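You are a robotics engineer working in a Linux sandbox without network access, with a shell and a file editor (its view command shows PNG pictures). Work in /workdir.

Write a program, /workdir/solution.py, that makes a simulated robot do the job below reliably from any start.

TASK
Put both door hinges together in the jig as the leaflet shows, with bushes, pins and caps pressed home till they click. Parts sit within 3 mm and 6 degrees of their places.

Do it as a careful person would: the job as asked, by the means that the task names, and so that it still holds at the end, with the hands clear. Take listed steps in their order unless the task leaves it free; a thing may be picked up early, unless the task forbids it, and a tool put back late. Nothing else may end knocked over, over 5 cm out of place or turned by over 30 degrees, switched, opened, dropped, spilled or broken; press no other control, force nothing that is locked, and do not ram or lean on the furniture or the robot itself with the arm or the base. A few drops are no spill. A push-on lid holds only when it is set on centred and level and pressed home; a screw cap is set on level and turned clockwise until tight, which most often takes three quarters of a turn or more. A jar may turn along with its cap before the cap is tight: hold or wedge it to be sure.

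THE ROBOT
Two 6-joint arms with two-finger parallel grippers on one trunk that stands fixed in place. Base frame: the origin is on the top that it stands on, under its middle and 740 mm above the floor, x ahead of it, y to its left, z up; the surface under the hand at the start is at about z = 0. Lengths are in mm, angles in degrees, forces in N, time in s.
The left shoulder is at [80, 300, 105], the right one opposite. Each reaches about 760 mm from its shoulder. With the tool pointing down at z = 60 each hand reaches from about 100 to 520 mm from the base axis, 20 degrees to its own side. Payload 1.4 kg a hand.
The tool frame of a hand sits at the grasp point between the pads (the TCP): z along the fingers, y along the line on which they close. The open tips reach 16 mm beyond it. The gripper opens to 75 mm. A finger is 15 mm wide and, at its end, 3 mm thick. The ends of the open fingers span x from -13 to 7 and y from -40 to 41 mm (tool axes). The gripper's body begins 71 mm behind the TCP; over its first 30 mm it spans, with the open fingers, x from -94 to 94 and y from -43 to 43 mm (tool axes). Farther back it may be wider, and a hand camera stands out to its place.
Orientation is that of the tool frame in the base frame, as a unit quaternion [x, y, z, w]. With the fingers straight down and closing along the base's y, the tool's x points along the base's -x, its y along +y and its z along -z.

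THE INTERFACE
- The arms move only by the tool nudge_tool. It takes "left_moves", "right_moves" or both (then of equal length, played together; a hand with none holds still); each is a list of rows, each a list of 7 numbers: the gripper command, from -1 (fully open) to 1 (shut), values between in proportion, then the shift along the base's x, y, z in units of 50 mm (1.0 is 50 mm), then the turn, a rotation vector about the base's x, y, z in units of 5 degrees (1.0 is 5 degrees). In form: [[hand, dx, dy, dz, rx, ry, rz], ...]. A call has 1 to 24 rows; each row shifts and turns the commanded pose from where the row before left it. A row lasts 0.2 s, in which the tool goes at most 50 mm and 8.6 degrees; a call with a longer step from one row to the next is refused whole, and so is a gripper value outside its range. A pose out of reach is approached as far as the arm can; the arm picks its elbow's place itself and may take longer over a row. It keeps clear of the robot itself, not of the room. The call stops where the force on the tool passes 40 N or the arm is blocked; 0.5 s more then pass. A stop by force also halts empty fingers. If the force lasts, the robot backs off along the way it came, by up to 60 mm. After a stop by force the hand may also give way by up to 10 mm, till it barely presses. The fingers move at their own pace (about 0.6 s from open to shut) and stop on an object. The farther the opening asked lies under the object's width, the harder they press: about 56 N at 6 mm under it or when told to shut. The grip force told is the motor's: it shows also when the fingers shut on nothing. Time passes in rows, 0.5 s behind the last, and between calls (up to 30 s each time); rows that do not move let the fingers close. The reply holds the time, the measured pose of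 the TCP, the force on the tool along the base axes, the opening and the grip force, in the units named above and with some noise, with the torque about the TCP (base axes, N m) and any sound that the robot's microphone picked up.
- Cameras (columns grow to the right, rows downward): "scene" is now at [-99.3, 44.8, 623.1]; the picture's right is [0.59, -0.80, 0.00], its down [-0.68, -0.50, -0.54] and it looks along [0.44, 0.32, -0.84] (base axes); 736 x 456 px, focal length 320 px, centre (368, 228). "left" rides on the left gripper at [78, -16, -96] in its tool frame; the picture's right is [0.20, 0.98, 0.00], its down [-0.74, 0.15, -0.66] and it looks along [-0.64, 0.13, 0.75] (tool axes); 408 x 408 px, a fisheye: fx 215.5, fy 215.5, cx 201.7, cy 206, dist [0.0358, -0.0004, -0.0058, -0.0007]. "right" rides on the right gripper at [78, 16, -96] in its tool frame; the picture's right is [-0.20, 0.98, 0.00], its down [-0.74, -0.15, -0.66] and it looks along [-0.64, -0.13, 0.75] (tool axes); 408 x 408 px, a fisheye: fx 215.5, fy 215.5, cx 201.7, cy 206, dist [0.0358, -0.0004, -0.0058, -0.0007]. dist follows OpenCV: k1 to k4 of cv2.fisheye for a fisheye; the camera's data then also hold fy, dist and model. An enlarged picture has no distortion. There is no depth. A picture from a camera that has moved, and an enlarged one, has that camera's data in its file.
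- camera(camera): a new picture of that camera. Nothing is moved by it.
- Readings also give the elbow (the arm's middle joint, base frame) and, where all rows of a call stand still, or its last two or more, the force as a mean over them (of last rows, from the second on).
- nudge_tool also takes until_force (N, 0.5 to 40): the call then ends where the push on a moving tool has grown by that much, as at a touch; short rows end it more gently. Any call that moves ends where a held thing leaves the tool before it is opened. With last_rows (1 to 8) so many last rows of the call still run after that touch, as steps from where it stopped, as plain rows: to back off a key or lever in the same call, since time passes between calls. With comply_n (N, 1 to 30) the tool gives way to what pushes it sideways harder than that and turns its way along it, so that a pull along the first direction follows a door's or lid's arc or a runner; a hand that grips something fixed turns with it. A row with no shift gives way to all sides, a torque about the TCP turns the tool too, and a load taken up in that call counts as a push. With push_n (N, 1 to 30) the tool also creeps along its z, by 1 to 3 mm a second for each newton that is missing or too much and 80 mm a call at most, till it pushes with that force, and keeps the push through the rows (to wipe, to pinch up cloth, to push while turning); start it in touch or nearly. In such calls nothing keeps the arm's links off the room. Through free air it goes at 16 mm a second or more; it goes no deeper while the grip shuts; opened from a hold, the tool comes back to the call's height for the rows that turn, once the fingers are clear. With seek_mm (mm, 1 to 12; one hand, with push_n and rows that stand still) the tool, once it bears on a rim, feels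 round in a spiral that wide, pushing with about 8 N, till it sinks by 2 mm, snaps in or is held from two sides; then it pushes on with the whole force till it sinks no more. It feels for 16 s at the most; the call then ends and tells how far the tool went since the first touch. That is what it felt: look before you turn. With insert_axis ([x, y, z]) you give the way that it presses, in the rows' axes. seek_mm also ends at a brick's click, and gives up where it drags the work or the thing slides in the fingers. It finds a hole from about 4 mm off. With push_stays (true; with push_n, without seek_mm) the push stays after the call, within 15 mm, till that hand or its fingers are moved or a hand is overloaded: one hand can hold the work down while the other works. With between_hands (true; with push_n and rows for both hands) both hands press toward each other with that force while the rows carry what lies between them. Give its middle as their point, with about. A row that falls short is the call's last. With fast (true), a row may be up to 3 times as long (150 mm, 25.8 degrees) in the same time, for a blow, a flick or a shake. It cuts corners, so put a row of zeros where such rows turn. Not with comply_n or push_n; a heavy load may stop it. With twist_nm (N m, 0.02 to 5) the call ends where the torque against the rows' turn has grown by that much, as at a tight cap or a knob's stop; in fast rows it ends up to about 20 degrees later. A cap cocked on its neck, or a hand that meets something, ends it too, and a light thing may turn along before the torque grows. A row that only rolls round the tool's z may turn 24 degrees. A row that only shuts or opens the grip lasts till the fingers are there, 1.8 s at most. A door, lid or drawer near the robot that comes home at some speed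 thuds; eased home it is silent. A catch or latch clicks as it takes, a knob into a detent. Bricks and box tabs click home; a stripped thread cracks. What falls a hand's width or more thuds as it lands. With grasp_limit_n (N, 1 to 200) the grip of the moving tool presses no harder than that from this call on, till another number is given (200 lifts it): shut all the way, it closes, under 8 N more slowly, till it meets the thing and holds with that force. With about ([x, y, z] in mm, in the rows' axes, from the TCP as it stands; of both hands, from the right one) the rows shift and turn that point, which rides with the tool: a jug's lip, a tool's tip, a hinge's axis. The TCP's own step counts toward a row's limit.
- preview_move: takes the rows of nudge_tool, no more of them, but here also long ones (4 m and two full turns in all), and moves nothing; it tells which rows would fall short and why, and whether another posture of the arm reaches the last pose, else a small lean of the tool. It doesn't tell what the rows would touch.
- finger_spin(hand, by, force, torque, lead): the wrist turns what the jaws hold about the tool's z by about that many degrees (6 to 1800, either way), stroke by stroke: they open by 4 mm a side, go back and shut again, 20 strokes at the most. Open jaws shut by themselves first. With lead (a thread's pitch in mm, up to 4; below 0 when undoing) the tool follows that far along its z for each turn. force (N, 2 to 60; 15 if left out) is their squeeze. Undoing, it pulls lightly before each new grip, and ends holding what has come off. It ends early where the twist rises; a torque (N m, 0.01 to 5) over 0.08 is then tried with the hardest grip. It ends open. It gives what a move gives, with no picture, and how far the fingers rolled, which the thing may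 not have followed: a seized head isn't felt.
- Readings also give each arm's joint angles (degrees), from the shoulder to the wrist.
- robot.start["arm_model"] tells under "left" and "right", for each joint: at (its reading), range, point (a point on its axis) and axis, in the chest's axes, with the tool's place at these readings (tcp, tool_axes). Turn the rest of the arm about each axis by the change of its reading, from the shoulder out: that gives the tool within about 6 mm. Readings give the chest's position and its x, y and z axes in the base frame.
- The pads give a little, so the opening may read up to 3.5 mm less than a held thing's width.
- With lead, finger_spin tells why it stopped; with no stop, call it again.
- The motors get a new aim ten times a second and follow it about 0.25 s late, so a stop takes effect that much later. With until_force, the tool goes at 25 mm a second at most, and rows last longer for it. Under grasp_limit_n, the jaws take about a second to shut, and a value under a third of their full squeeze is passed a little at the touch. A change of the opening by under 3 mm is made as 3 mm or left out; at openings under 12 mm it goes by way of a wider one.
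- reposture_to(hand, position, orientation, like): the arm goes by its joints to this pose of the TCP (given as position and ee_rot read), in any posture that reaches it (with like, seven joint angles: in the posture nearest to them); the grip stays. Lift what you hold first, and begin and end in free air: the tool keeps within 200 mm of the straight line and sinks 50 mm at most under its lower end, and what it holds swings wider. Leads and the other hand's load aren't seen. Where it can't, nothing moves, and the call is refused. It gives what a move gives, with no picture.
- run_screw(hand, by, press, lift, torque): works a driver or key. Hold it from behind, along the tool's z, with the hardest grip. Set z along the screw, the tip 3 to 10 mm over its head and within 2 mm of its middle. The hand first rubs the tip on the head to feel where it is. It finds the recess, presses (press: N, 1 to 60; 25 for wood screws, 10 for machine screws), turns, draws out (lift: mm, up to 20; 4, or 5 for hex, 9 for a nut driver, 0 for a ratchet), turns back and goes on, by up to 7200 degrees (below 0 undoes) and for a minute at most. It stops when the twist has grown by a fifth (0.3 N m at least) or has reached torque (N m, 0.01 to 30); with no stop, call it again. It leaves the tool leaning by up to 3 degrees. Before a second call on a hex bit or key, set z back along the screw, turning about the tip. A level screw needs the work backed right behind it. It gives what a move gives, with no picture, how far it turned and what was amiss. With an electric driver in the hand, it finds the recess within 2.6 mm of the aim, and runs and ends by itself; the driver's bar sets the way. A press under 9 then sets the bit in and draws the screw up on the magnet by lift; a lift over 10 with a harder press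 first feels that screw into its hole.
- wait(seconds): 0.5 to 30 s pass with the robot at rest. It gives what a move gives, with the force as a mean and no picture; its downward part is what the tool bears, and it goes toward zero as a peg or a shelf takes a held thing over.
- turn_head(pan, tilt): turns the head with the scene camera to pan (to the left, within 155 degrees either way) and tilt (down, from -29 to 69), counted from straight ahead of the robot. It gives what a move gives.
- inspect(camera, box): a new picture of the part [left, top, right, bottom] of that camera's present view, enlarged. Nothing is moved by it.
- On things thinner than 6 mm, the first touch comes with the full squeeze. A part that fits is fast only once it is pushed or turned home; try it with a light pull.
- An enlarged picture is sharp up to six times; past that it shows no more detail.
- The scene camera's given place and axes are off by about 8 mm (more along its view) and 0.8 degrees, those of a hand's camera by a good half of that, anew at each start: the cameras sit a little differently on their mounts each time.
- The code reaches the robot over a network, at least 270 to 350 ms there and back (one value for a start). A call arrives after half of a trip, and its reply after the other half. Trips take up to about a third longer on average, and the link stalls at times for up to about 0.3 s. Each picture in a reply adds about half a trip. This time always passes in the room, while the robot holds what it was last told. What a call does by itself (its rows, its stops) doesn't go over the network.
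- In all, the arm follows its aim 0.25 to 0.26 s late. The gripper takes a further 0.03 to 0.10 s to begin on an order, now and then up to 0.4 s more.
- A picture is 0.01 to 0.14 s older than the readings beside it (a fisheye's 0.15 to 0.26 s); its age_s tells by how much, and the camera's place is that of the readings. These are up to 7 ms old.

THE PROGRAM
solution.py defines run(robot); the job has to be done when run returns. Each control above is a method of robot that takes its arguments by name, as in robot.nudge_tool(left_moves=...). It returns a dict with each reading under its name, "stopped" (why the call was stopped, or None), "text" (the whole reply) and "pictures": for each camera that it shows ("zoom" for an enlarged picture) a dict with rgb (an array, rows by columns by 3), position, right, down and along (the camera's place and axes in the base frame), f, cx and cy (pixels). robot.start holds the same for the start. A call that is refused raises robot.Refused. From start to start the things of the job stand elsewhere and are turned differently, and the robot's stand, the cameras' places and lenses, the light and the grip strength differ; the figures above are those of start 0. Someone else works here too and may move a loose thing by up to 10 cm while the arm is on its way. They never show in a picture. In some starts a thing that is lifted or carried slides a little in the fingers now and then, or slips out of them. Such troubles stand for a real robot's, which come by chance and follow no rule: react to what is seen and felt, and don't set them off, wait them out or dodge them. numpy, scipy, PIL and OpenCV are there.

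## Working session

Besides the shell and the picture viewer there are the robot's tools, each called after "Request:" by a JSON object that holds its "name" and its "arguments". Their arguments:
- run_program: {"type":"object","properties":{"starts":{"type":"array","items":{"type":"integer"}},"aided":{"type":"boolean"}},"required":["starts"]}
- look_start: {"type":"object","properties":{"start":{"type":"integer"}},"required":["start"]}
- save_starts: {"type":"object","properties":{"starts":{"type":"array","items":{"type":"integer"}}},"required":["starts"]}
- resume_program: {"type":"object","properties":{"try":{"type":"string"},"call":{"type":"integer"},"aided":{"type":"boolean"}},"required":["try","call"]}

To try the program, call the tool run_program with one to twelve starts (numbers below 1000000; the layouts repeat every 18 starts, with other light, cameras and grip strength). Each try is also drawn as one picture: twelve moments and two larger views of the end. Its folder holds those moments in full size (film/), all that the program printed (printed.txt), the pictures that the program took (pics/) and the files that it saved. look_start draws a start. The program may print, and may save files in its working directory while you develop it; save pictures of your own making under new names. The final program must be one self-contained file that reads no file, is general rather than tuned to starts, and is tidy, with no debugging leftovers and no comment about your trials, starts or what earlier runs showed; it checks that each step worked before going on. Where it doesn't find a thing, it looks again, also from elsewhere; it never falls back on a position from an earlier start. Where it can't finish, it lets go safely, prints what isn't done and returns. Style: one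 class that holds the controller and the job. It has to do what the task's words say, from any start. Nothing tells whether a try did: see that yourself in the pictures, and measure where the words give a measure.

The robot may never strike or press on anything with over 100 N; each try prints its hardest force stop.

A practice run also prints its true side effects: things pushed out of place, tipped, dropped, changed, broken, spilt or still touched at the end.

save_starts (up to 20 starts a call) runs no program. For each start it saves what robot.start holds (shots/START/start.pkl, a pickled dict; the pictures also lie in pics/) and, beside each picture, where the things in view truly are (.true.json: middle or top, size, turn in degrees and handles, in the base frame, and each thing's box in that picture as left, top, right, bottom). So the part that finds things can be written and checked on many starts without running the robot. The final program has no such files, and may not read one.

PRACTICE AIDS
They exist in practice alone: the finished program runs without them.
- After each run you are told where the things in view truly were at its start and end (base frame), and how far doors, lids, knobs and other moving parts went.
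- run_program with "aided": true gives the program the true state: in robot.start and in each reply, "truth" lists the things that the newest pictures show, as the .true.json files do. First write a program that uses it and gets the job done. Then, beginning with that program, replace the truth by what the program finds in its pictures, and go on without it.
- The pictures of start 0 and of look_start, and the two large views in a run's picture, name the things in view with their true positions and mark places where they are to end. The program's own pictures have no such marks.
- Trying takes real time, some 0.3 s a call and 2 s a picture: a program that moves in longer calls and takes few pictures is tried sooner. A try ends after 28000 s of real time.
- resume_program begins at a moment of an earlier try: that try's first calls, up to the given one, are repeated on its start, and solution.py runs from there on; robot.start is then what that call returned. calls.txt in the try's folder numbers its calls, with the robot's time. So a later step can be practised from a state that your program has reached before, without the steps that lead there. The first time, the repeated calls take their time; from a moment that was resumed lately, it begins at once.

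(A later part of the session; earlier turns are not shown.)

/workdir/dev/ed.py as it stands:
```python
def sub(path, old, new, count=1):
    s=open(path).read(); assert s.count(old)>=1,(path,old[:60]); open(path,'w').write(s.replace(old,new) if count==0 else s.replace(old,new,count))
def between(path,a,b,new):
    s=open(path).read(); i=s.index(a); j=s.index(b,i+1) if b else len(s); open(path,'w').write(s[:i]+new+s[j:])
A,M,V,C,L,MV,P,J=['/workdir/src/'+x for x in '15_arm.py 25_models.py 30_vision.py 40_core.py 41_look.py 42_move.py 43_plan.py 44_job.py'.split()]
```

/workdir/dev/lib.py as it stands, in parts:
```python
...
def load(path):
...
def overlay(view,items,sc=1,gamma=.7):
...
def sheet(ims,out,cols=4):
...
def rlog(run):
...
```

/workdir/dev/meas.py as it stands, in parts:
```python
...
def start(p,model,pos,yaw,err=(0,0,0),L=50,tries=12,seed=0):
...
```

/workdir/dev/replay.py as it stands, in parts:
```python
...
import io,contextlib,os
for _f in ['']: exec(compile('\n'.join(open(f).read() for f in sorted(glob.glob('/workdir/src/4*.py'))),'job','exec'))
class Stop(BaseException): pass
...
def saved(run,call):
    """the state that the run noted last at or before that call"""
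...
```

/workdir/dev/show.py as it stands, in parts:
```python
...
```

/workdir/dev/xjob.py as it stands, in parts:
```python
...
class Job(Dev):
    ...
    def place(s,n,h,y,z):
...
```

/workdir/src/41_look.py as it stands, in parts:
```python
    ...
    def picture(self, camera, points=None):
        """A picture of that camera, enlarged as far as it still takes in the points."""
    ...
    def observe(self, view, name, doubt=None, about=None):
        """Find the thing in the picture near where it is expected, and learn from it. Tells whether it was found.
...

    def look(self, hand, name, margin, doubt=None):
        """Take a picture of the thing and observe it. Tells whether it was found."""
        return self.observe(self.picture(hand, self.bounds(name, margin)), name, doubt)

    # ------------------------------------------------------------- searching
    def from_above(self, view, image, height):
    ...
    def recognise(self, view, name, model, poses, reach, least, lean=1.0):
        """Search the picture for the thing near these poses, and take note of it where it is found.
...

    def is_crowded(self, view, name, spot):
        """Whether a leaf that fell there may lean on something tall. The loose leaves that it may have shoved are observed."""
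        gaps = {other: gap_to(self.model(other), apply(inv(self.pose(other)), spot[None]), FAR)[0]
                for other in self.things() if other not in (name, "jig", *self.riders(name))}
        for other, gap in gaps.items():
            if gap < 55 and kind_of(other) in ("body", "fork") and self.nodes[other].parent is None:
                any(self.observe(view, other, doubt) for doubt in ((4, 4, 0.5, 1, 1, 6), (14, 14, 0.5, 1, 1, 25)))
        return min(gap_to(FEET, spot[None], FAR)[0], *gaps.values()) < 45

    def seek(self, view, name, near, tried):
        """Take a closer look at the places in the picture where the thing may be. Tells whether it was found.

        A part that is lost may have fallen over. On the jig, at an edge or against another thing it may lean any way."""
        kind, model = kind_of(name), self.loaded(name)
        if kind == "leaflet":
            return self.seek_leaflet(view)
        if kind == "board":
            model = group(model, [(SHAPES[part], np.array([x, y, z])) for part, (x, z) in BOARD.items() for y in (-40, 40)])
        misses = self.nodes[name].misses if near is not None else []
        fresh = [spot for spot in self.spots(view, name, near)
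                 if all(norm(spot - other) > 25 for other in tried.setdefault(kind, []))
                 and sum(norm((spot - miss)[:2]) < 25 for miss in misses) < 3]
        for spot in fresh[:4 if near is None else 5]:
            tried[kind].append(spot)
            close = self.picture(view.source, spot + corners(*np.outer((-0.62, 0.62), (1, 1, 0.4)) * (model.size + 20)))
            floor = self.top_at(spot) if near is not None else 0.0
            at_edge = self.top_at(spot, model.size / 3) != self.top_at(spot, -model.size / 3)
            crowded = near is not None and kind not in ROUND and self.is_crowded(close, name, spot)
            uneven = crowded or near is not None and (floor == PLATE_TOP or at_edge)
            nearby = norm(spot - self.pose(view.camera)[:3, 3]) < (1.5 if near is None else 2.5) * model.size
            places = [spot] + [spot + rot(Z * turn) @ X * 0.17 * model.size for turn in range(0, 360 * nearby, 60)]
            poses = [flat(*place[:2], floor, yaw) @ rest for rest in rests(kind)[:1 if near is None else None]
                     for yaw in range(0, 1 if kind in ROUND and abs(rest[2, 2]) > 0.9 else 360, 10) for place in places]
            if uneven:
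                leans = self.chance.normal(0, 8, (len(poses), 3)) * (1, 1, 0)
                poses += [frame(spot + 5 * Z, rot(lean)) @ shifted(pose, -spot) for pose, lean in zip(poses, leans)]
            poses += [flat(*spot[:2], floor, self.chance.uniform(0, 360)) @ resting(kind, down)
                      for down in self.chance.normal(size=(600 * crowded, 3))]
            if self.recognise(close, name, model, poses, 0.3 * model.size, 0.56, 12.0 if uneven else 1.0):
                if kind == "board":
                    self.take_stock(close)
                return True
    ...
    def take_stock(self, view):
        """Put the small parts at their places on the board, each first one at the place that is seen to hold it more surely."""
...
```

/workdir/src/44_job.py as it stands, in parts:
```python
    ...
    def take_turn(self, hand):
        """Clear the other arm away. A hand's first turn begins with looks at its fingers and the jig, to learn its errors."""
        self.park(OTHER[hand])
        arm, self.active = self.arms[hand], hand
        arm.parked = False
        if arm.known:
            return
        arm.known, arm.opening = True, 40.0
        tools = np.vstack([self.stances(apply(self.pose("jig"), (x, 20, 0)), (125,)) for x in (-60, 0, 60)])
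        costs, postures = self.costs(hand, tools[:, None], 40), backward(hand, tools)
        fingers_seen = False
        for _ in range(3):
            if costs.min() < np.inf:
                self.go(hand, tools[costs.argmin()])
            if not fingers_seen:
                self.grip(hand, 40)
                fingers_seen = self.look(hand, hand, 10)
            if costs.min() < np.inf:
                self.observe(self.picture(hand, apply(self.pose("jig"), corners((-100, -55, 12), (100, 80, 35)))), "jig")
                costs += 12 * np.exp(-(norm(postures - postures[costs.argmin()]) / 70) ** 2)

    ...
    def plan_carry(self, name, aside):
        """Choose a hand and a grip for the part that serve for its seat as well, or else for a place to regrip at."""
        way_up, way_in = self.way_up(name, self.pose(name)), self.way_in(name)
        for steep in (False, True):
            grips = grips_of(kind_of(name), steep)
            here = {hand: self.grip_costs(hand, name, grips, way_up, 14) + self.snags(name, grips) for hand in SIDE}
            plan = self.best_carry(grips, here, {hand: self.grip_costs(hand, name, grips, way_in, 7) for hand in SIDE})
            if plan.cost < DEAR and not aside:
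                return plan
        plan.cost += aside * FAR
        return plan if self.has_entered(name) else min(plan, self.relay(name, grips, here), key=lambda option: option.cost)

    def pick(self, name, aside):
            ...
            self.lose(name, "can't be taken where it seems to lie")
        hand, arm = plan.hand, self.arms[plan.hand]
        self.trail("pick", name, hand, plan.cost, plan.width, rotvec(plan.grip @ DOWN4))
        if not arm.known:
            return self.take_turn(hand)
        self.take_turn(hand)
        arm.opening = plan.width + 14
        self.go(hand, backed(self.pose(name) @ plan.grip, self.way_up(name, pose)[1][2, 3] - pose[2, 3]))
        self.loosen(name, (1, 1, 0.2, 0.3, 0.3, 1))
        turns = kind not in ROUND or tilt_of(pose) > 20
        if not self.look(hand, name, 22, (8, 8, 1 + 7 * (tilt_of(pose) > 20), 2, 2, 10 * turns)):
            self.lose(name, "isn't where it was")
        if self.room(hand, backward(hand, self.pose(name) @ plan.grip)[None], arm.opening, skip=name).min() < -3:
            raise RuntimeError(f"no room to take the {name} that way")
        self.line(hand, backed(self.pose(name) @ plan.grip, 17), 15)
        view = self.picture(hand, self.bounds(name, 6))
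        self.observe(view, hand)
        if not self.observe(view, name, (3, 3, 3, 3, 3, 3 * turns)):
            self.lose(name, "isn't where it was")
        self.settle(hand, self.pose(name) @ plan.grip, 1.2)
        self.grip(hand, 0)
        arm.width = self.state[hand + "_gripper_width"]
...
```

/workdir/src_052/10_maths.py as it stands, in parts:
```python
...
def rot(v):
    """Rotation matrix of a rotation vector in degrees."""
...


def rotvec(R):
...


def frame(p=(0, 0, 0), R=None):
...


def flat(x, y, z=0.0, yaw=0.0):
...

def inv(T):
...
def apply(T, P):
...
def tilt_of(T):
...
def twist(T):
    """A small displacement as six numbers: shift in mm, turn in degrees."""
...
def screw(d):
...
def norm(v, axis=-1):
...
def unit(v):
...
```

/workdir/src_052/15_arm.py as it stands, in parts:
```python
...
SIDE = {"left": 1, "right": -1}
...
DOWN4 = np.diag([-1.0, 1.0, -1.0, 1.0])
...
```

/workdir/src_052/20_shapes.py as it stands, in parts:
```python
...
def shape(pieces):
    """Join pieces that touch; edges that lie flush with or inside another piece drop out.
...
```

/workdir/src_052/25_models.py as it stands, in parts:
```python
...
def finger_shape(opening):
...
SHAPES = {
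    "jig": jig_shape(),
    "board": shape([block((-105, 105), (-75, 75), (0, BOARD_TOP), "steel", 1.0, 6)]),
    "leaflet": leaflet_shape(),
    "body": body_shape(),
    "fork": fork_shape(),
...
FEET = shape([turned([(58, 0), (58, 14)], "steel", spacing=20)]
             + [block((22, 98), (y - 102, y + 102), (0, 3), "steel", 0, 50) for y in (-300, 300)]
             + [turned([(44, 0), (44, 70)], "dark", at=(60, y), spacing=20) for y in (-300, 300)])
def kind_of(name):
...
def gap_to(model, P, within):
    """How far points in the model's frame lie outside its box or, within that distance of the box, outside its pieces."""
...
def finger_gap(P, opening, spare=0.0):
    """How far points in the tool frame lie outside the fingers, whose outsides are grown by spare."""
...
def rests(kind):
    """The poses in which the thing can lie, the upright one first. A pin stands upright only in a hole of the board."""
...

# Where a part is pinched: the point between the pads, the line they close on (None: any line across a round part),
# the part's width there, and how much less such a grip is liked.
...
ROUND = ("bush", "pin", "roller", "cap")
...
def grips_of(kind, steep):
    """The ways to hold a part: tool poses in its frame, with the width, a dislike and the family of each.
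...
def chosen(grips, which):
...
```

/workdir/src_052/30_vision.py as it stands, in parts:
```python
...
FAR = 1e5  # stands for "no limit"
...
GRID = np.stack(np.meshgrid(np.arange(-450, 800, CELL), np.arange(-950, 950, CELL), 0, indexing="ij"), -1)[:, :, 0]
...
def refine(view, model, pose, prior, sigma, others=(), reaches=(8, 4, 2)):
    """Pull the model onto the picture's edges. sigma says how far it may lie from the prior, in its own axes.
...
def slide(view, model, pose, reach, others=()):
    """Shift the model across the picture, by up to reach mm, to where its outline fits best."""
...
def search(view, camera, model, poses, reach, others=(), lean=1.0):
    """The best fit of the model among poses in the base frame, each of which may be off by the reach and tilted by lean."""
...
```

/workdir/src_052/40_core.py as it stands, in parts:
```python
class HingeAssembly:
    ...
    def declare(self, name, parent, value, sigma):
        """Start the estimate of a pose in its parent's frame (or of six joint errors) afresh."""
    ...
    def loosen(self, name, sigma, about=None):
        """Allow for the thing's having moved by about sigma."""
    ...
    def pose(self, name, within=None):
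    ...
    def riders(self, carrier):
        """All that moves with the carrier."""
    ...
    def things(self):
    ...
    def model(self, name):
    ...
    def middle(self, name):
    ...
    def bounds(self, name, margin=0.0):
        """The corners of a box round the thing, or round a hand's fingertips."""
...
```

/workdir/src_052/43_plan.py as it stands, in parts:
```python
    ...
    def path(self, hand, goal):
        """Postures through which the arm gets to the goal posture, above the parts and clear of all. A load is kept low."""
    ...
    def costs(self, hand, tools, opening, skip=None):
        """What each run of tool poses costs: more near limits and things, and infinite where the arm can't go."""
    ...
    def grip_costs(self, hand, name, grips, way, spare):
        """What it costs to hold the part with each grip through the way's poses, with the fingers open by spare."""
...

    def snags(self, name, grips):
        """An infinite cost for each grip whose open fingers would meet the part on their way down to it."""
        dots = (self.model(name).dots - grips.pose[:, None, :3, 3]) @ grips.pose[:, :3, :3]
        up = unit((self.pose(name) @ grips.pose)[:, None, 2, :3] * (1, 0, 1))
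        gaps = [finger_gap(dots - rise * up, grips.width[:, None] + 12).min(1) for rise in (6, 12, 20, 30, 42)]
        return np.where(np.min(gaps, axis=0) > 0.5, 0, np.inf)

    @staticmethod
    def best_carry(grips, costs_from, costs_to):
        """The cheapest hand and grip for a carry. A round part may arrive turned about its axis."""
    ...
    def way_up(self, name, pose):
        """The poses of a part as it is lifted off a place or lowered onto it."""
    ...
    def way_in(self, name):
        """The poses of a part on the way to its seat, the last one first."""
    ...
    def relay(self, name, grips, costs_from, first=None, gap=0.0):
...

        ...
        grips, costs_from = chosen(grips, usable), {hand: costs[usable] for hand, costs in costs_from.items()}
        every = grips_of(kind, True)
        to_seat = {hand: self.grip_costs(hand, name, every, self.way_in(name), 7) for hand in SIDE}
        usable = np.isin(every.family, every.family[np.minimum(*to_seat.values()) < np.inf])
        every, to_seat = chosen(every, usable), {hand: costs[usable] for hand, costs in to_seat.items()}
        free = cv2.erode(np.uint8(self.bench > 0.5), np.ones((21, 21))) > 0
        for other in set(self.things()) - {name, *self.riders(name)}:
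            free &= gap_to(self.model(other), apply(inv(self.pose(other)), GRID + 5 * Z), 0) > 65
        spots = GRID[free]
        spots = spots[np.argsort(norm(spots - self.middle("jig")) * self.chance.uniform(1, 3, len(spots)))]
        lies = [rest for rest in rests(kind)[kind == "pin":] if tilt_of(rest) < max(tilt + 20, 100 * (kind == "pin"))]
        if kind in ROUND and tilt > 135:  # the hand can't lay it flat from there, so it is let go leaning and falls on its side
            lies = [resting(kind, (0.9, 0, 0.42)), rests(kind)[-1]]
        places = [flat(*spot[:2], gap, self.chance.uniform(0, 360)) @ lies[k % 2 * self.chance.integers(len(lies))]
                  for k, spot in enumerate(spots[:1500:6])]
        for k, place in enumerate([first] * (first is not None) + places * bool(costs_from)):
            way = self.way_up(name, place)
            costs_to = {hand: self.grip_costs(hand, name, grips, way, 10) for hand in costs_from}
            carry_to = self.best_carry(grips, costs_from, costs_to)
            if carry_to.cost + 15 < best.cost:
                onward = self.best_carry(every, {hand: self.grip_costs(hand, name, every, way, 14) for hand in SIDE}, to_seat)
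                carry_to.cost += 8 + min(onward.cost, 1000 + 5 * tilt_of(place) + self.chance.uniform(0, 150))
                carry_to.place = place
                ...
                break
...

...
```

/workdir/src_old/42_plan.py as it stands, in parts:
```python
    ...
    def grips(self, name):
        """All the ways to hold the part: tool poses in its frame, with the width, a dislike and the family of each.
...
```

```bash
cd /workdir/dev && for a in "108 163 178" "110 130 144" "106 128 147"; do set -- $a; python3 show.py 051_start$1 $2 $3 5 .7 >/dev/null; cp ../view/a.png /tmp/s$1.png; grep -vE "see (jig|left|right)" ../runs/051_start$1/log.txt | awk -v a=$2 -v b=$3 '{k=$1; sub("#","",k); if(k+0>=a-4&&k+0<=b-6)print}' | cut -c1-110; echo; done; python3 -c "
import cv2,numpy as np
ims=[cv2.imread('/tmp/s%s.png'%n)[:286,:1430] for n in ('108','110','106')]
W=max(i.shape[1] for i in ims)
cv2.imwrite('../view/a.png',np.vstack([np.pad(i,((0,0),(0,W-i.shape[1]),(0,0))) for i in ims]))"
```

```text
#163 pick body 1 left 1486.1527036657412 29.7 [-73.72  61.86 -61.86]
   #166 see body 1    found 0.59 n 212 holes 0.59 surprise 11.8 [-3.54 -4.58 -1.36  0.65  0.14 -1.54]
   #168 see body 1    found 0.41 n 211 holes 0.27 surprise 10.7 [ 1.13  0.06  1.89 -0.27 -0.2   0.36]
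   #168 see body 1    found 0.66 n 185 holes 0.59 surprise  5.0 [ 1.93 -0.81  0.75  1.71 -6.18 -0.05]
#169 settle [25.44 -1.07 29.35]
#170 settle [25.37 -0.98 28.98]
#170 !! body 1 the left hand met something
#171 pick body 1 left 1516.1415797793554 29.7 [-69.28  69.28 -69.28]

   #126 see body 1    found 0.80 n 161 holes 0.75 surprise -1.0 [391.49 383.63   9.12]
   #130 see body 1    found 0.80 n 262 holes 0.59 surprise -1.0 [395.95 377.25  11.34]
#130 pick body 1 left 1502.5331400020177 29.7 [-73.72  61.86 -61.86]
   #133 see body 1    found 0.60 n 219 holes 0.47 surprise  8.2 [-0.31 -5.5   0.06  0.36  0.67  1.86]
   #135 see body 1    found 0.24 n 216 holes 0.11 surprise 48.6 [-0.46  2.44  6.2  -0.34  0.56 -0.47]
   #135 see body 1    found 0.63 n 193 holes 0.26 surprise 22.4 [  3.23   2.49   4.56   1.48 -12.86   1.15]
#136 settle [22.38 11.66 28.46]
#137 settle [22.18 11.58 28.35]
#137 !! body 1 the left hand met something
#138 pick body 1 left 1490.6651624662227 6.1 [169.14  -0.    61.56]

#131 pick body 0 left 53.58055027453662 6.1 [ 90.    -0.   155.88]
   #134 see body 0    found 0.68 n 202 holes 0.52 surprise 14.9 [-6.45  0.45  5.04 -1.93  1.21 -0.57]
   #134 see body 0    found 0.78 n 174 holes 0.33 surprise  2.0 [-8.16 -2.21  4.55 -1.91 -1.26  5.17]
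   #136 see body 0    found 0.36 n 204 holes 0.27 surprise 17.1 [ 2.77 -2.49 -1.84 -0.35 -0.91  0.9 ]
   #136 see body 0    found 0.55 n 204 holes 0.41 surprise  6.7 [ 6.5   2.45 -0.93 -0.36  2.46 -4.18]
#137 settle [ 3.44 -3.66 11.4 ]
#138 settle [ 3.25 -3.77 10.69]
#138 !! body 0 the left hand met something
#139 pick body 0 left 57.16068490188658 6.1 [ 90.    -0.   155.88]
```

View /workdir/view/a.png

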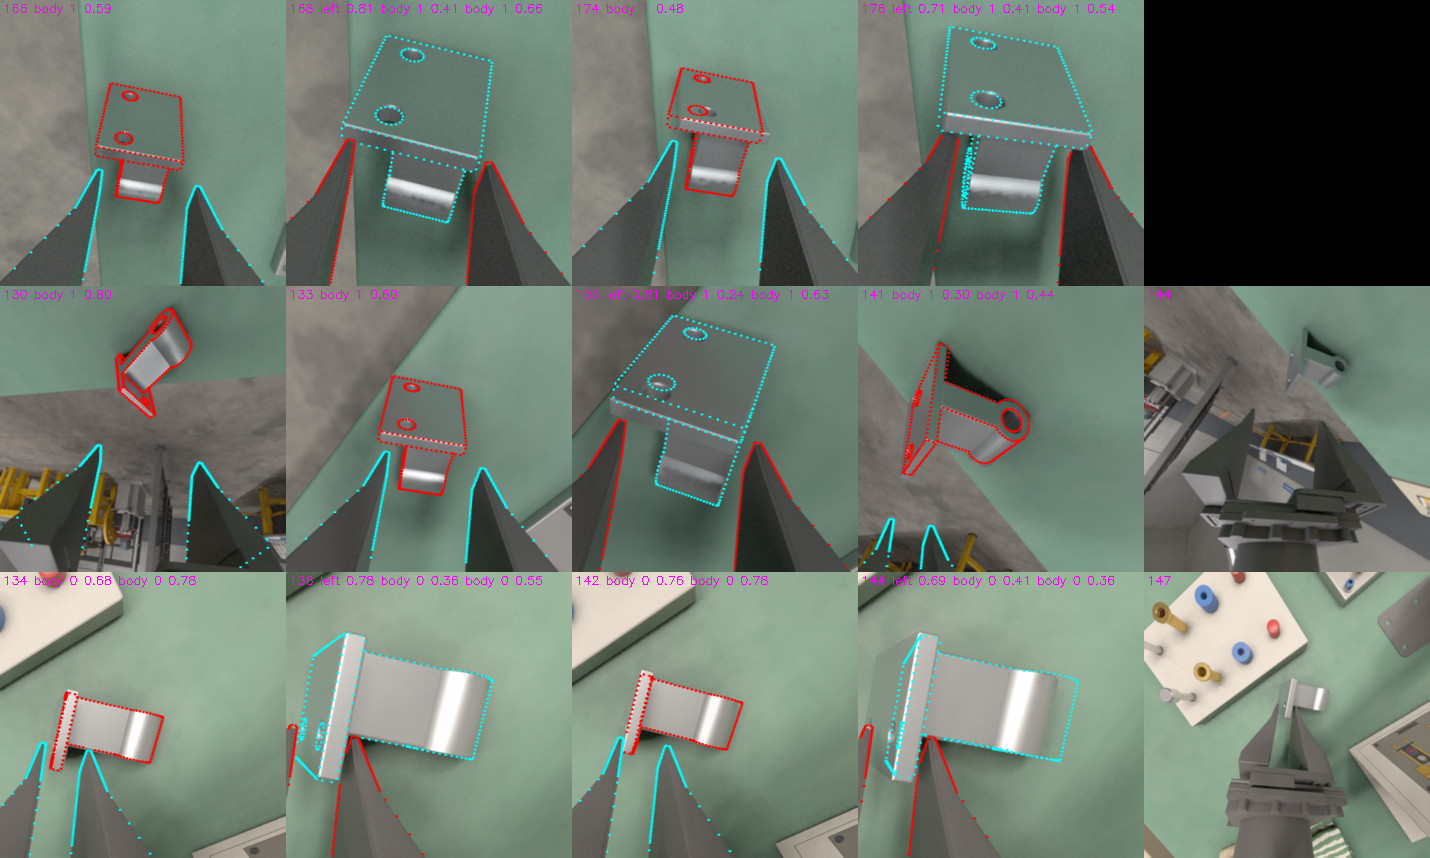

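```bash
cd /workdir/dev && sed -n '/^def backed/,/^$/p' ../src/10_maths.py ../src/15_arm.py; cat > t34.py <<'E'
from replay import *
import re
def clear(c,name,grips):
    dots=(c.model(name).dots-grips.pose[:,None,:3,3])@grips.pose[:,:3,:3]
    up=unit((c.pose(name)@grips.pose)[:,None,2,:3]*(1,0,1))
    return np.array([finger_gap(dots-rise*up,grips.width[:,None]+12).min(1) for rise in (0,6,12,20,30,42)]).T
for d in sorted(sum((glob.glob('/workdir/runs/%s_start*'%p) for p in sys.argv[1:]),[])):
    run=os.path.basename(d)
    if not os.path.exists(d+'/log.pkl'): continue
    txt=open(d+'/log.txt').read(); notes=[n for n in rlog(run)[2] if n[1]=='state']
    ms=list(re.finditer(r'#(\d+) pick ((?:body|fork) \d) (\w+) ([\d.]+) ([\d.]+) \[(.*)\]',txt))
    for m,nxt in zip(ms,ms[1:]+[None]):
        seg=txt[m.end():nxt.start() if nxt else None]; k,name=int(m[1]),m[2]
        if 'see '+name not in seg: continue
        c=saved(run,k)
        if tilt_of(c.pose(name))<20: continue
        g=grips_of(kind_of(name),True); rv=np.array(m[6].split(),float)
        idx=[i for i in range(len(g.pose)) if abs(g.width[i]-float(m[5]))<.01 and norm(rotvec(g.pose[i]@DOWN4@inv(frame(R=rot(rv)))))<1]
        cl=clear(c,name,chosen(g,np.array(idx))).min(1); e=re.search(r'!! \w+ \d (.*)',seg.split('deliver')[0]); T=c.pose(name)@g.pose[idx[0]]
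        print(run[4:],k,name,m[3],m[4][:4],m[5],'down',(-c.pose(name)[2,:3]).round(1),'toolx z %.2f'%T[2,0],'clear',cl.round(1),e[1] if e else 'ok')
E
python3 t34.py 051 04[0-9] | cut -c1-170
```

```text
def backed(tool, by):
    """The tool drawn back from a grip, as nearly straight up as it can go between its pads."""
    return shifted(tool, by * unit(Z - tool[2, 1] * tool[:3, 1]))

start85 174 fork 0 right 65.0 8.0 down [-1.   0.3  0. ] toolx z 0.48 clear [2.8] ok
start100 243 fork 1 right 70.3 30.0 down [ 0. -1.  0.] toolx z 0.50 clear [6. 6. 6. 6.] ok
start89 103 body 1 left 85.4 29.7 down [ 0.  1. -0.] toolx z -0.77 clear [5.7] ok
start89 122 body 1 right 38.3 25.8 down [ 0.  1. -0.] toolx z -0.75 clear [4.9] ok
start92 51 body 0 left 71.2 25.8 down [-0.  1.  0.] toolx z 0.64 clear [6.] ok
start94 228 fork 1 right 42.7 30.0 down [ 0. -1. -0.] toolx z -0.77 clear [6. 6. 6. 6.] ok
start106 61 body 0 right 54.4 6.1 down [-0.9 -0.3  0. ] toolx z -0.82 clear [5.9 5.9] the right arm doesn't reach
start106 68 body 0 left 1494 29.7 down [-0.9 -0.3  0. ] toolx z 0.15 clear [2.2] ok
start106 92 body 0 left 1492 29.7 down [-0.9 -0.3 -0. ] toolx z 0.15 clear [2.2] ok
start106 109 body 0 left 53.2 6.1 down [-0.9 -0.3 -0. ] toolx z 0.47 clear [ 0.7 -0.7  5.9  5.9] ok
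start106 131 body 0 left 53.5 6.1 down [-0.9 -0.3 -0. ] toolx z 0.47 clear [ 0.7 -0.7  5.9  5.9] the left hand met something
start106 139 body 0 left 57.1 6.1 down [-1.  -0.3 -0. ] toolx z 0.45 clear [ 0.8 -0.6  5.9  5.9] the body 0 isn't where it was
start106 148 body 0 left 58.8 6.1 down [-0.9 -0.3 -0. ] toolx z 0.47 clear [ 0.7 -0.7  5.9  5.9] the left hand met something
start106 156 body 0 left 1495 29.7 down [-0.9 -0.3 -0. ] toolx z 0.33 clear [2.9] ok
start106 177 body 0 left 56.7 6.1 down [-0.9 -0.3 -0. ] toolx z -0.61 clear [5.9 5.9] ok
start108 65 body 0 right 51.2 6.1 down [-0.9 -0.3 -0. ] toolx z -0.82 clear [5.9 5.9] ok
start108 146 body 1 left 1495 6.1 down [-0. -0.  1.] toolx z 0.48 clear [3.6 4.2] ok
start108 163 body 1 left 1486 29.7 down [-0.9 -0.3 -0. ] toolx z 0.15 clear [2.2] the left hand met something
start108 171 body 1 left 1516 29.7 down [-0.9 -0.3  0.1] toolx z 0.34 clear [2.5] ok
start108 191 body 1 left 1494 29.7 down [-0.9 -0.3 -0. ] toolx z 0.32 clear [3.3] the body 1 isn't where it was
start108 200 body 1 left 1485 29.7 down [-0.9 -0.3 -0. ] toolx z 0.32 clear [3.3] the left hand met something
start108 208 body 1 left 1488 29.7 down [-0.9 -0.3 -0. ] toolx z 0.51 clear [1.4] ok
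start108 229 body 1 left 1503 6.1 down [-0.9 -0.3 -0. ] toolx z -0.47 clear [5.9 5.6] the body 1 isn't where it was
start110 130 body 1 left 1502 29.7 down [-0.9 -0.3  0. ] toolx z 0.15 clear [2.2] the left hand met something
start110 138 body 1 left 1490 6.1 down [-0.9 -0.3  0.2] toolx z -0.58 clear [5.9 5.9] the body 1 isn't where it was
start110 145 body 1 left 1499 29.7 down [-0.9 -0.3 -0. ] toolx z 0.15 clear [2.2] ok
start110 165 body 1 left 1497 6.1 down [-0.9 -0.3 -0. ] toolx z -0.73 clear [5.9 5.9] ok
start110 182 body 1 left 1492 6.1 down [-0.9 -0.3 -0. ] toolx z -0.32 clear [4.6 4. ] ok
start110 202 body 1 left 1494 6.1 down [-0.9 -0.3 -0. ] toolx z -0.73 clear [5.9 5.9] ok
start110 222 body 1 left 1496 6.1 down [-0.9 -0.3  0. ] toolx z -0.73 clear [5.9 5.9] the left hand met something
start110 230 body 1 left 1494 6.1 down [-0.9 -0.3 -0. ] toolx z -0.48 clear [5.9 5.6] ok
start110 249 body 1 left 52.4 6.1 down [-0.9 -0.3 -0. ] toolx z 0.47 clear [ 0.7 -0.7  5.9  5.9] the left hand met something
start110 257 body 1 left 54.1 6.1 down [-0.9 -0.3 -0. ] toolx z 0.46 clear [ 0.7 -0.6  5.9  5.9] no room to take the body 1 that way
start110 334 fork 0 left 39.1 4.7 down [-1.   0.3 -0. ] toolx z -0.84 clear [5.9] ok
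start112 77 body 0 left 52.1 6.1 down [-0.9 -0.3  0. ] toolx z 0.61 clear [ 0.1 -0.6  5.9  5.9] ok
start112 165 body 1 left 67.6 6.1 down [-0.9 -0.3  0. ] toolx z -0.82 clear [5.9 5.9] ok
start112 190 body 1 right 25.0 6.1 down [-0.9 -0.3 -0. ] toolx z -0.82 clear [5.9 5.9] no room to take the body 1 that way
start112 200 body 1 right 30.8 6.1 down [-0.9 -0.3  0. ] toolx z -0.72 clear [5.9 5.9] ok
start115 51 body 0 left 1494 6.1 down [ 0.  -0.2  1. ] toolx z 0.63 clear [4.2 3.8] ok
start115 77 body 0 right 29.0 6.1 down [ 0.9 -0.3 -0. ] toolx z 0.47 clear [ 0.7  5.9  5.9 -0.7] the body 0 isn't where it was
start115 86 body 0 right 28.3 6.1 down [ 0.9 -0.3 -0. ] toolx z 0.47 clear [ 0.7  5.9  5.9 -0.7] ok
start115 186 body 1 left 1528 25.8 down [ 0.  -0.1  1. ] toolx z 0.62 clear [6.] ok
start132 52 body 0 right 1503 6.1 down [ 0.  -0.2  1. ] toolx z 0.63 clear [4.2 3.8] ok
start132 74 body 0 right 1529 6.1 down [ 0.9 -0.3 -0. ] toolx z -0.47 clear [5.9 5.6] ok
start132 94 body 0 right 73.3 6.1 down [ 0.9 -0.3 -0. ] toolx z -0.61 clear [6. 6.] ok
start132 133 body 0 left 31.1 6.1 down [ 0.9 -0.3 -0. ] toolx z 0.47 clear [ 0.7  5.9  5.9 -0.7] ok
start132 346 fork 0 left 50.6 8.0 down [1.  0.3 0. ] toolx z 0.24 clear [1.8] ok
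```

```bash
cd /workdir/dev && cat > t35.py <<'E'
from replay import *
import re
for d in sorted(sum((glob.glob('/workdir/runs/%s_start*'%p) for p in sys.argv[1:]),[])):
    run=os.path.basename(d); txt=open(d+'/log.txt').read(); log=rlog(run)[1]; c=saved(run,10**5)
    mask=cv2.morphologyEx(np.uint8(c.bench>.5),cv2.MORPH_OPEN,np.ones((7,7))); H=ConvexHull(GRID[mask>0][:,:2]).equations; out=[]; tot=np.zeros(3)
    for m in re.finditer(r'#(\d+) deliver ((?:body|fork) \d)',txt):
        i=int(m[1]); hand=re.findall(r'pick \w+ \d (\w+)',txt[:m.start()])[-1]; P=[]; j=i+1
        while log[j][0]!='inspect':
            if log[j][0]=='nudge_tool' and 'refused' not in log[j][2]:
                rows=np.array(log[j][1][hand+'_moves']); end=np.array(log[j][2][hand+'_position']); cs=np.cumsum(rows[:,1:4]*50,0); P+=list(end+cs-cs[-1])
            j+=1
        if not P: continue
        P=np.array(P); e=-(P[:,:2]@H[:,:2].T+H[:,2]).max(1); tot+=(len(P),(e<60).sum(),(e<15).sum()); out.append('%s n%d e%.0f z%.0f'%(m[2][0],len(P),e.min(),P[:,2].max()))
    print(run[4:],'L%d'%(int(run[9:])%18),tot,' | '.join(out))
E
python3 t35.py 048 050 | cut -c1-190
```

```text
start100 L10 [394.   0.   0.] b n10 e307 z142 | b n18 e279 z146 | f n1 e164 z123 | f n1 e164 z123 | f n1 e164 z124 | f n1 e164 z124 | f n55 e150 z184 | f n21 e91 z187 | f n60 e272 z149 | f n
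start86 L14 [103.   0.   0.] b n12 e314 z123 | b n58 e68 z114 | b n8 e148 z140 | f n8 e179 z129 | f n17 e103 z154
start87 L15 [46.  0.  0.] b n11 e255 z112 | b n14 e301 z161 | f n9 e158 z142 | f n12 e189 z145
start88 L16 [96.  0.  0.] b n10 e291 z129 | b n47 e86 z117 | b n9 e143 z134 | f n10 e110 z132 | f n20 e89 z145Traceback (most recent call last):
  File "/workdir/dev/t35.py", line 10, in <module>
    rows=np.array(log[j][1][hand+'_moves']); end=np.array(log[j][2][hand+'_position']); cs=np.cumsum(rows[:,1:4]*50,0); P+=list(end+cs-cs[-1])
                  ~~~~~~~~~^^^^^^^^^^^^^^^
KeyError: 'left_moves'
```

```bash
cd /workdir/dev && sed -i "s/if log\[j\]\[0\]=='nudge_tool' and 'refused' not in log\[j\]\[2\]:/if log[j][0]=='nudge_tool' and 'refused' not in log[j][2] and hand+'_moves' in log[j][1]:/; s/print(run\[4:\],'L%d'%(int(run\[9:\])%18),tot,' | '.join(out))/print(run[9:],'L%d'%(int(run[9:])%18),tot.astype(int),' | '.join(o for o in out if int(o.split()[2][1:])<70 or int(o.split()[1][1:])>40))/" t35.py && python3 t35.py 048 050 | cut -c1-150
```

```text
100 L10 [394   0   0] f n55 e150 z184 | f n60 e272 z149 | b n105 e282 z138 | f n58 e97 z235
86 L14 [103   0   0] b n58 e68 z114
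87 L15 [46  0  0] 
88 L16 [96  0  0] b n47 e86 z117
89 L17 [204  13  12] b n74 e-198 z364 | f n46 e74 z174
90 L0 [95  3  0] b n46 e58 z123 | f n15 e59 z152
91 L1 [49  0  0] 
92 L2 [188   0   0] b n62 e65 z137 | b n57 e80 z110
93 L3 [239   0   0] b n51 e315 z124 | f n86 e78 z243
94 L4 [152   6   0] f n54 e31 z165
95 L5 [90  0  0] b n48 e76 z122 | f n13 e65 z134
96 L6 [76  0  0] 
101 L11 [49  0  0] 
102 L12 [59  0  0] 
103 L13 [60  0  0] 
111 L3 [258  13   5] f n113 e-15 z177
114 L6 [86  0  0] f n40 e65 z166
118 L10 [142   3   0] f n40 e45 z247
125 L17 [89  0  0] f n41 e116 z183
129 L3 [124   5   0] f n30 e38 z161
136 L10 [157   0   0] 
97 L7 [76  0  0] b n43 e195 z143
98 L8 [31  0  0] 
99 L9 [52  0  0] 
```

```bash
cd /workdir/dev && cat > t36.py <<'E'
from replay import *
ims=[]
for run,k,calls,name in (('051_start106',131,(134,136),'body 0'),('051_start106',139,(142,144),'body 0'),('051_start110',130,(133,135),'body 1'),('051_start108',163,(166,168),'body 1'),('051_start115',77,(80,82),'body 0'),('051_start115',86,(89,91),'body 0')):
    c=saved(run,k); r=c.robot; notes=rlog(run)[2]; model=SHAPES['body']; believed=c.pose(name)
    for i in calls:
        N=[n for n in notes if n[0]==i and n[1]=='observe' and n[2]==name]; v=load(r.fs[i]); v.rgb*=c.gains[N[0][8].split()[0]]; hand=N[0][8].split()[0]
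        prior=N[0][3]; others=[(finger_shape(round(2*N[0][7])/2),N[0][6][hand])]; rng=np.random.default_rng(0); best=[]
        for t in range(60):
            P=prior@frame(model.middle)@screw(rng.normal(0,1,6)*(4,4,4,5,5,5))@frame(-model.middle)
            _,P=slide(v,model,P,6,others); f=refine(v,model,P,P,(10,10,10,10,10,10),others); f=refine(v,model,f.pose,f.pose,(10,10,10,10,10,10),others,(3,2)); best.append(f)
        best.sort(key=lambda f:-f.support*f.found); f=best[0]
        st=lambda T:twist(frame(-model.middle)@inv(prior)@T@frame(model.middle)).round(1)
        print(run[9:],i,'run %.2f'%N[-1][5],st(N[-1][4]),'best %.2f n%d'%(f.found,f.count),st(f.pose),'hits',sum(norm(st(g.pose)-st(f.pose))<2 for g in best),'dist %.0f'%norm(apply(prior,model.middle)),'ray',unit(inv(prior)[:3,3]-model.middle).round(1))
        ims.append(overlay(v,[(model,f.pose)],.75,.6))
sheet(ims,'view/a.png',6)
E
python3 t36.py
```

```text
106 134 run 0.78 [-10.4  -1.6   3.9  -1.9  -1.3   5.2] best 0.79 n174 [-10.5  -1.6   3.9  -1.9  -1.3   5.2] hits 2 dist 195 ray [ 1.   0.3 -0. ]
106 136 run 0.55 [ 8.9  2.5 -1.1 -0.4  2.5 -4.2] best 0.66 n176 [ 9.4 -4.1 -1.1 -0.1  3.   7.5] hits 5 dist 169 ray [ 1.   0.3 -0. ]
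106 142 run 0.78 [-8.7 -0.9 -4.8 -4.  -4.5  7.8] best 0.78 n179 [-7.3 -0.4 -4.2 -4.2 -0.1  6.6] hits 1 dist 197 ray [ 1.   0.2 -0. ]
106 144 run 0.36 [ 6.1 -3.9 -0.6 -0.5  5.1  2.3] best 0.74 n175 [ 7.   3.8 -0.4 -0.6  4.7 -8.8] hits 1 dist 170 ray [ 1.   0.3 -0. ]
110 133 run 0.60 [-0.7 -5.6  0.2  0.4  0.7  1.9] best 0.62 n219 [-0.8 -5.7  0.2  0.3  0.9  2.1] hits 11 dist 178 ray [0.8 0.6 0.1]
110 135 run 0.63 [ -2.1   1.9   4.5   1.5 -12.9   1.2] best 0.72 n241 [ -0.8   1.5   4.6   2.  -13.2  -3.5] hits 3 dist 166 ray [0.7 0.7 0.1]
108 166 run 0.59 [-3.  -4.8 -1.1  0.6  0.1 -1.5] best 0.59 n211 [-3.5 -5.2 -1.2  0.6  0.2 -1.7] hits 3 dist 180 ray [0.7 0.7 0.1]
108 168 run 0.66 [-0.5 -1.5  1.2  1.7 -6.2 -0.1] best 0.65 n185 [-0.3 -1.4  1.2  1.7 -6.2  0.1] hits 8 dist 166 ray [0.7 0.7 0.1]
115 80 run 0.76 [  3.8 -15.5  -0.6   1.3  -0.6  -6.7] best 0.64 n204 [  5.  -11.7  -0.4   1.3  -2.2   0.4] hits 2 dist 187 ray [-1.   0.2  0. ]
115 82 run 0.41 [-2.5  4.1 -8.9 -5.9 -0.8 -2.3] best 0.52 n195 [ 6.5  4.6 -7.6 -7.6 -1.4 -2.2] hits 1 dist 182 ray [-1.   0.3  0. ]
115 89 run 0.71 [ 2.9 -1.6  0.2  0.3 -0.5 -2.1] best 0.71 n209 [ 3.  -1.6  0.2  0.3 -0.6 -2.1] hits 14 dist 186 ray [-1.   0.2  0. ]
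115 91 run 0.63 [ 0.6 -6.6 -1.3 -0.3 -0.7 -4.3] best 0.63 n177 [ 0.5 -6.6 -1.3 -0.3 -0.9 -4.3] hits 4 dist 155 ray [-1.   0.2  0. ]
```

View /workdir/view/a.png

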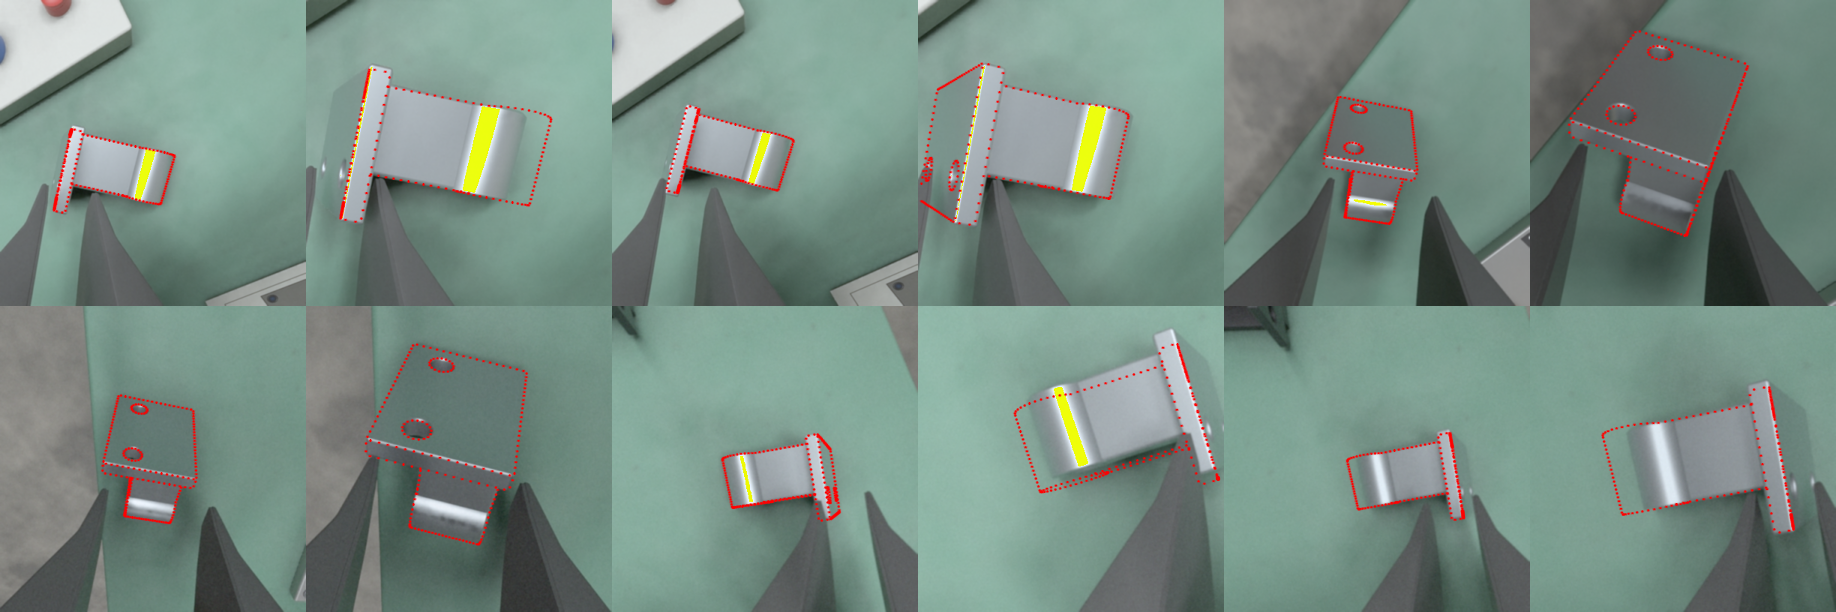

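```bash
cd /workdir && python3 - <<'E'
exec(open('dev/ed.py').read())
between(L,'''    def is_crowded(self, view, name, spot):''','''    def seek(self, view, name, near, tried):''','''    def gaps(self, name, points):
        """How near the points come to each of the other things, and to the robot's feet."""
        others = [other for other in self.things() if other not in (name, *self.riders(name))]
        gaps = {other: gap_to(self.model(other), apply(inv(self.pose(other)), points), FAR).min() for other in others}
        return {**gaps, "feet": gap_to(FEET, points, FAR).min()}

    def is_crowded(self, view, name, spot):
        """Whether a leaf that fell there may lean on something tall. The loose leaves that it may have shoved are observed."""
        gaps = self.gaps(name, spot[None])
        for other, gap in gaps.items():
            if gap < 55 and kind_of(other) in ("body", "fork") and self.nodes[other].parent is None:
                any(self.observe(view, other, doubt) for doubt in ((4, 4, 0.5, 1, 1, 6), (14, 14, 0.5, 1, 1, 25)))
        return any(gap < 45 for other, gap in gaps.items() if other != "jig")

''')
sub(L,'''                if kind == "board":
                    self.take_stock(close)
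                return True
''','''                if kind == "board":
                    self.take_stock(close)
                if uneven and min(self.gaps(name, apply(self.pose(name), model.dots)).values()) > 6:  # it leans on nothing
                    self.recognise(close, name, model, lying(kind, [self.middle(name)], 0.0), 0.15 * model.size, 0.56)
                return True
''')
sub(L,'''            poses = [flat(*place[:2], floor, yaw) @ rest for rest in rests(kind)[:1 if near is None else None]
                     for yaw in range(0, 1 if kind in ROUND and abs(rest[2, 2]) > 0.9 else 360, 10) for place in places]
''','''            poses = lying(kind, places, floor, upright=near is None)
''')
sub(M,'''# Where a part is pinched:''','''def lying(kind, places, floor, upright=False):
    """Poses of the thing at rest at these places, turned every way."""
    return [flat(*place[:2], floor, yaw) @ rest for rest in rests(kind)[:1 if upright else None]
            for yaw in range(0, 1 if kind in ROUND and abs(rest[2, 2]) > 0.9 else 360, 10) for place in places]


# Where a part is pinched:''')
sub(P,'''        """An infinite cost for each grip whose open fingers would meet the part on their way down to it."""
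''','''        """An infinite cost for each grip whose open fingers would meet the part on their way down to it.

        A part that has fallen over is seen less well, so there a narrow pass costs something too."""
''')
sub(P,'''        gaps = [finger_gap(dots - rise * up, grips.width[:, None] + 12).min(1) for rise in (6, 12, 20, 30, 42)]
        return np.where(np.min(gaps, axis=0) > 0.5, 0, np.inf)
''','''        gap = np.min([finger_gap(dots - rise * up, grips.width[:, None] + 12).min(1) for rise in (6, 12, 20, 30, 42)], axis=0)
        return np.where(gap > 0.5, 25 * (4.5 - gap).clip(0) * (tilt_of(self.pose(name)) > 20), np.inf)
''')
between(P,'''        every = grips_of(kind, True)
''','''        if kind in ROUND and tilt > 135:''','''        free = cv2.erode(np.uint8(self.bench > 0.5), np.ones((21, 21))) > 0
        for other in set(self.things()) - {name, *self.riders(name)}:
            free &= gap_to(self.model(other), apply(inv(self.pose(other)), GRID + 5 * Z), 0) > 65
        spots = GRID[free]
        spots = spots[np.argsort(norm(spots - self.middle("jig")) * self.chance.uniform(1, 3, len(spots)))]
        every, ways = grips_of(kind, True), [(0, self.way_in(name), 7)]
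        if tilt > 20 and kind not in ROUND:  # it may have to be stood upright first
            ways += [(40, self.way_up(name, flat(*spot[:2], 0, yaw) @ rests(kind)[0]), 10)
                     for spot, yaw in zip(spots[::60], range(0, 360, 20))]
        to_seat = {hand: np.min([toll + self.grip_costs(hand, name, every, way, spare) for toll, way, spare in ways], axis=0)
                   for hand in SIDE}
        usable = np.isin(every.family, every.family[np.minimum(*to_seat.values()) < np.inf])
        every, to_seat = chosen(every, usable), {hand: costs[usable] for hand, costs in to_seat.items()}
        lies = [rest for rest in rests(kind)[kind == "pin":] if gap or tilt_of(rest) < max(tilt + 20, 100 * (kind == "pin"))]
''')
sub(P,'''                onward = self.best_carry(every, {hand: self.grip_costs(hand, name, every, way, 14) for hand in SIDE}, to_seat)
''','''                snags = self.snags(name, place, every)
                costs_on = {hand: snags + self.grip_costs(hand, name, every, way, 14) for hand in SIDE}
                onward = self.best_carry(every, costs_on, to_seat)
''')
sub(P,'''    def snags(self, name, grips):''','''    def snags(self, name, pose, grips):''')
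sub(P,'''unit((self.pose(name) @ grips.pose)[:, None, 2, :3] * (1, 0, 1))''','''unit((pose @ grips.pose)[:, None, 2, :3] * (1, 0, 1))''')
sub(P,'''(tilt_of(self.pose(name)) > 20), np.inf)''','''(tilt_of(pose) > 20), np.inf)''')
sub(J,'''            here = {hand: self.grip_costs(hand, name, grips, way_up, 14) + self.snags(name, grips) for hand in SIDE}
''','''            snags = self.snags(name, self.pose(name), grips)
            here = {hand: snags + self.grip_costs(hand, name, grips, way_up, 14) for hand in SIDE}
''')
sub(J,'''        self.loosen(name, (1, 1, 0.2, 0.3, 0.3, 1))
        turns = kind not in ROUND or tilt_of(pose) > 20
        if not self.look(hand, name, 22, (8, 8, 1 + 7 * (tilt_of(pose) > 20), 2, 2, 10 * turns)):
''','''        fallen = tilt_of(pose) > 20
        level = inv(self.pose(self.nodes[name].parent)) @ frame(self.middle(name)) if fallen else None
        turns, tips = fallen or kind not in ROUND, 0.3 if fallen else 1
        self.loosen(name, (1, 1, 0.2, 0.3, 0.3, 1), level)
        if not self.observe(self.picture(hand, self.bounds(name, 22)), name, (8, 8, 1, 2 * tips, 2 * tips, 10 * turns), level):
''')
sub(J,'''        if not self.observe(view, name, (3, 3, 3, 3, 3, 3 * turns)):
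''','''        if not self.observe(view, name, 3 * np.array([1, 1, tips, tips, tips, turns]), level):
''')
sub(J,'''fingers_seen = self.look(hand, hand, 10)''','''fingers_seen = self.observe(self.picture(hand, self.bounds(hand, 10)), hand)''')
between(L,'''    def look(self, hand, name, margin, doubt=None):''','''    # ------------------------------------------------------------- searching''','')
E
grep -n "self.look(" src/*.py dev/x*.py | head; cat > dev/t37.py <<'E'
"""plan-only chains of regrips for fallen parts, from saved states: t37.py old|new"""
import sys
if sys.argv[1]=='old':
    import glob as _g; _o=_g.glob; _g.glob=lambda p:_o(p.replace('/workdir/src/','/workdir/src_052/'))
from replay import *
for run,k,name in (('051_start110',130,'body 1'),('051_start108',163,'body 1'),('051_start106',68,'body 0'),('051_start132',52,'body 0'),('051_start115',51,'body 0'),('051_start110',334,'fork 0'),('051_start132',346,'fork 0'),('048_start89',103,'body 1')):
    c=saved(run,k); out=[]; t=time.time()
    for step in range(7):
        plan=c.plan_carry(name,False); out.append('%s %.0f w%.0f'%(plan.hand[0],plan.cost,plan.width) if plan.cost<np.inf else 'inf')
        if plan.place is None: break
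        c.declare(name,None,plan.place,(1,1,1,1,1,1)); out[-1]+=' t%.0f'%tilt_of(plan.place)
    print(run[4:],name,' | '.join(out),'%.0fs'%(time.time()-t),flush=True)
E
cd dev; (timeout 570 python3 t37.py old > /tmp/o1 2>&1 & timeout 570 python3 t37.py new > /tmp/o2 2>&1; wait); cat /tmp/o1; echo; cat /tmp/o2
```

```text
start110 body 1 l 1515 w6 t90 | l 51 w6 t0 | l 12 w6 1s
start108 body 1 l 1486 w30 t90 | l 1505 w30 t90 | l 1502 w6 t90 | l 57 w6 t0 | l 12 w6 2s
start106 body 0 l 1511 w6 t90 | l 48 w6 t0 | l 11 w6 1s
start132 body 0 l 74 w6 t90 | r 26 w6 1s
start115 body 0 l 73 w6 t90 | r 31 w6 1s
start110 fork 0 l 39 w5 t0 | l 5 w30 1s
start132 fork 0 l 51 w8 1s
start89 body 1 l 92 w30 t90 | r 45 w26 1s

start110 body 1 l 114 w6 t90 | l 55 w6 t0 | l 12 w6 2s
start108 body 1 l 118 w6 t90 | l 65 w6 t0 | l 21 w6 2s
start106 body 0 l 112 w6 t90 | r 43 w6 t0 | l 11 w6 2s
start132 body 0 l 74 w6 t90 | r 26 w6 2s
start115 body 0 l 78 w6 t90 | r 34 w6 2s
start110 fork 0 l 39 w5 t0 | l 5 w30 1s
start132 fork 0 r 117 w5 t90 | r 42 w5 t0 | r 8 w30 3s
start89 body 1 l 92 w30 t90 | r 45 w26 2s
```

```bash
cd /workdir/dev && grep -nE "^(ERRORS|SLACK|PLAY|FRICTION)" -A2 ../src/15_arm.py | cut -c1-170; sed -n '/^def error_shares/,/^$/p' ../src/15_arm.py; for r in ../runs/048_* ../runs/050_*; do awk '/deliver body/{f=1} /DONE/{f=0} f&&/see jig/&&$5<0.6{print FILENAME,$0}' $r/log.txt; done | cut -c9-130 | head -20; grep -E "#(104|113|124) see jig" ../runs/051_start115/log.txt | cut -c1-120
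```

```text
10:FRICTION = np.array([0.23, 0.48, 0.55, 0.38, 0.40, 0.36])  # degrees by which a moving joint trails its aim
11:PLAY = np.array([0.16, 0.04, 0.02, 0.05, 0.08, 0.03])  # degrees by which a link trails its motor
12:SLACK = np.array([0.10, 0.08, 0.10, 0.20, 0.25, 0.15])  # joint errors that change from posture to posture
13:ERRORS = {"offsets": (1.2, 0.8, 1.2, 2.5, 2.5, 3.0), "slack": SLACK, "swing": (0.4, 0.6, 0.4, 0.6, 0.6, 0.4),
14-          "lean": (0.4, 0.6, 0.6, 1.2, 1.2, 1.2)}  # the likely size of each kind of joint error, in degrees
15-STIFFNESS = np.array([80, 80, 80, 10, 10, 10])  # of the joints, in N m per radian
def error_shares(joints):
    """How much of each kind of joint error shows in a posture: some only with the arm swung far round or the hand leaning."""
    return {"offsets": 1, "slack": 1, "swing": max(abs(joints[0]) - 60, 0) / 70, "lean": (joints[4] / 40) ** 2}

050_start103/log.txt    #69 see jig       found 0.53 n 218 holes 0.33 surprise  6.2 [ 0.07 -0.11  0.09 -0.33 -0.2  -0.05]
050_start118/log.txt    #66 see jig       found 0.54 n 238 holes 0.33 surprise  2.6 [ 0.03 -0.39 -0.47 -0.16  0.17  0.06]
   #104 see jig       found 0.21 n 1043 holes 0.33 surprise 16.3 [ 7.81  4.87  4.45 -2.91 -0.54  2.87]
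   #113 see jig       found 0.21 n 1039 holes 0.33 surprise 15.0 [ 9.18  5.47  2.7  -2.74 -0.39  3.16]
   #124 see jig       found 0.18 n 1057 holes 0.33 surprise 20.3 [ 5.75  8.47  9.76 -0.9  -0.64  3.64]
```

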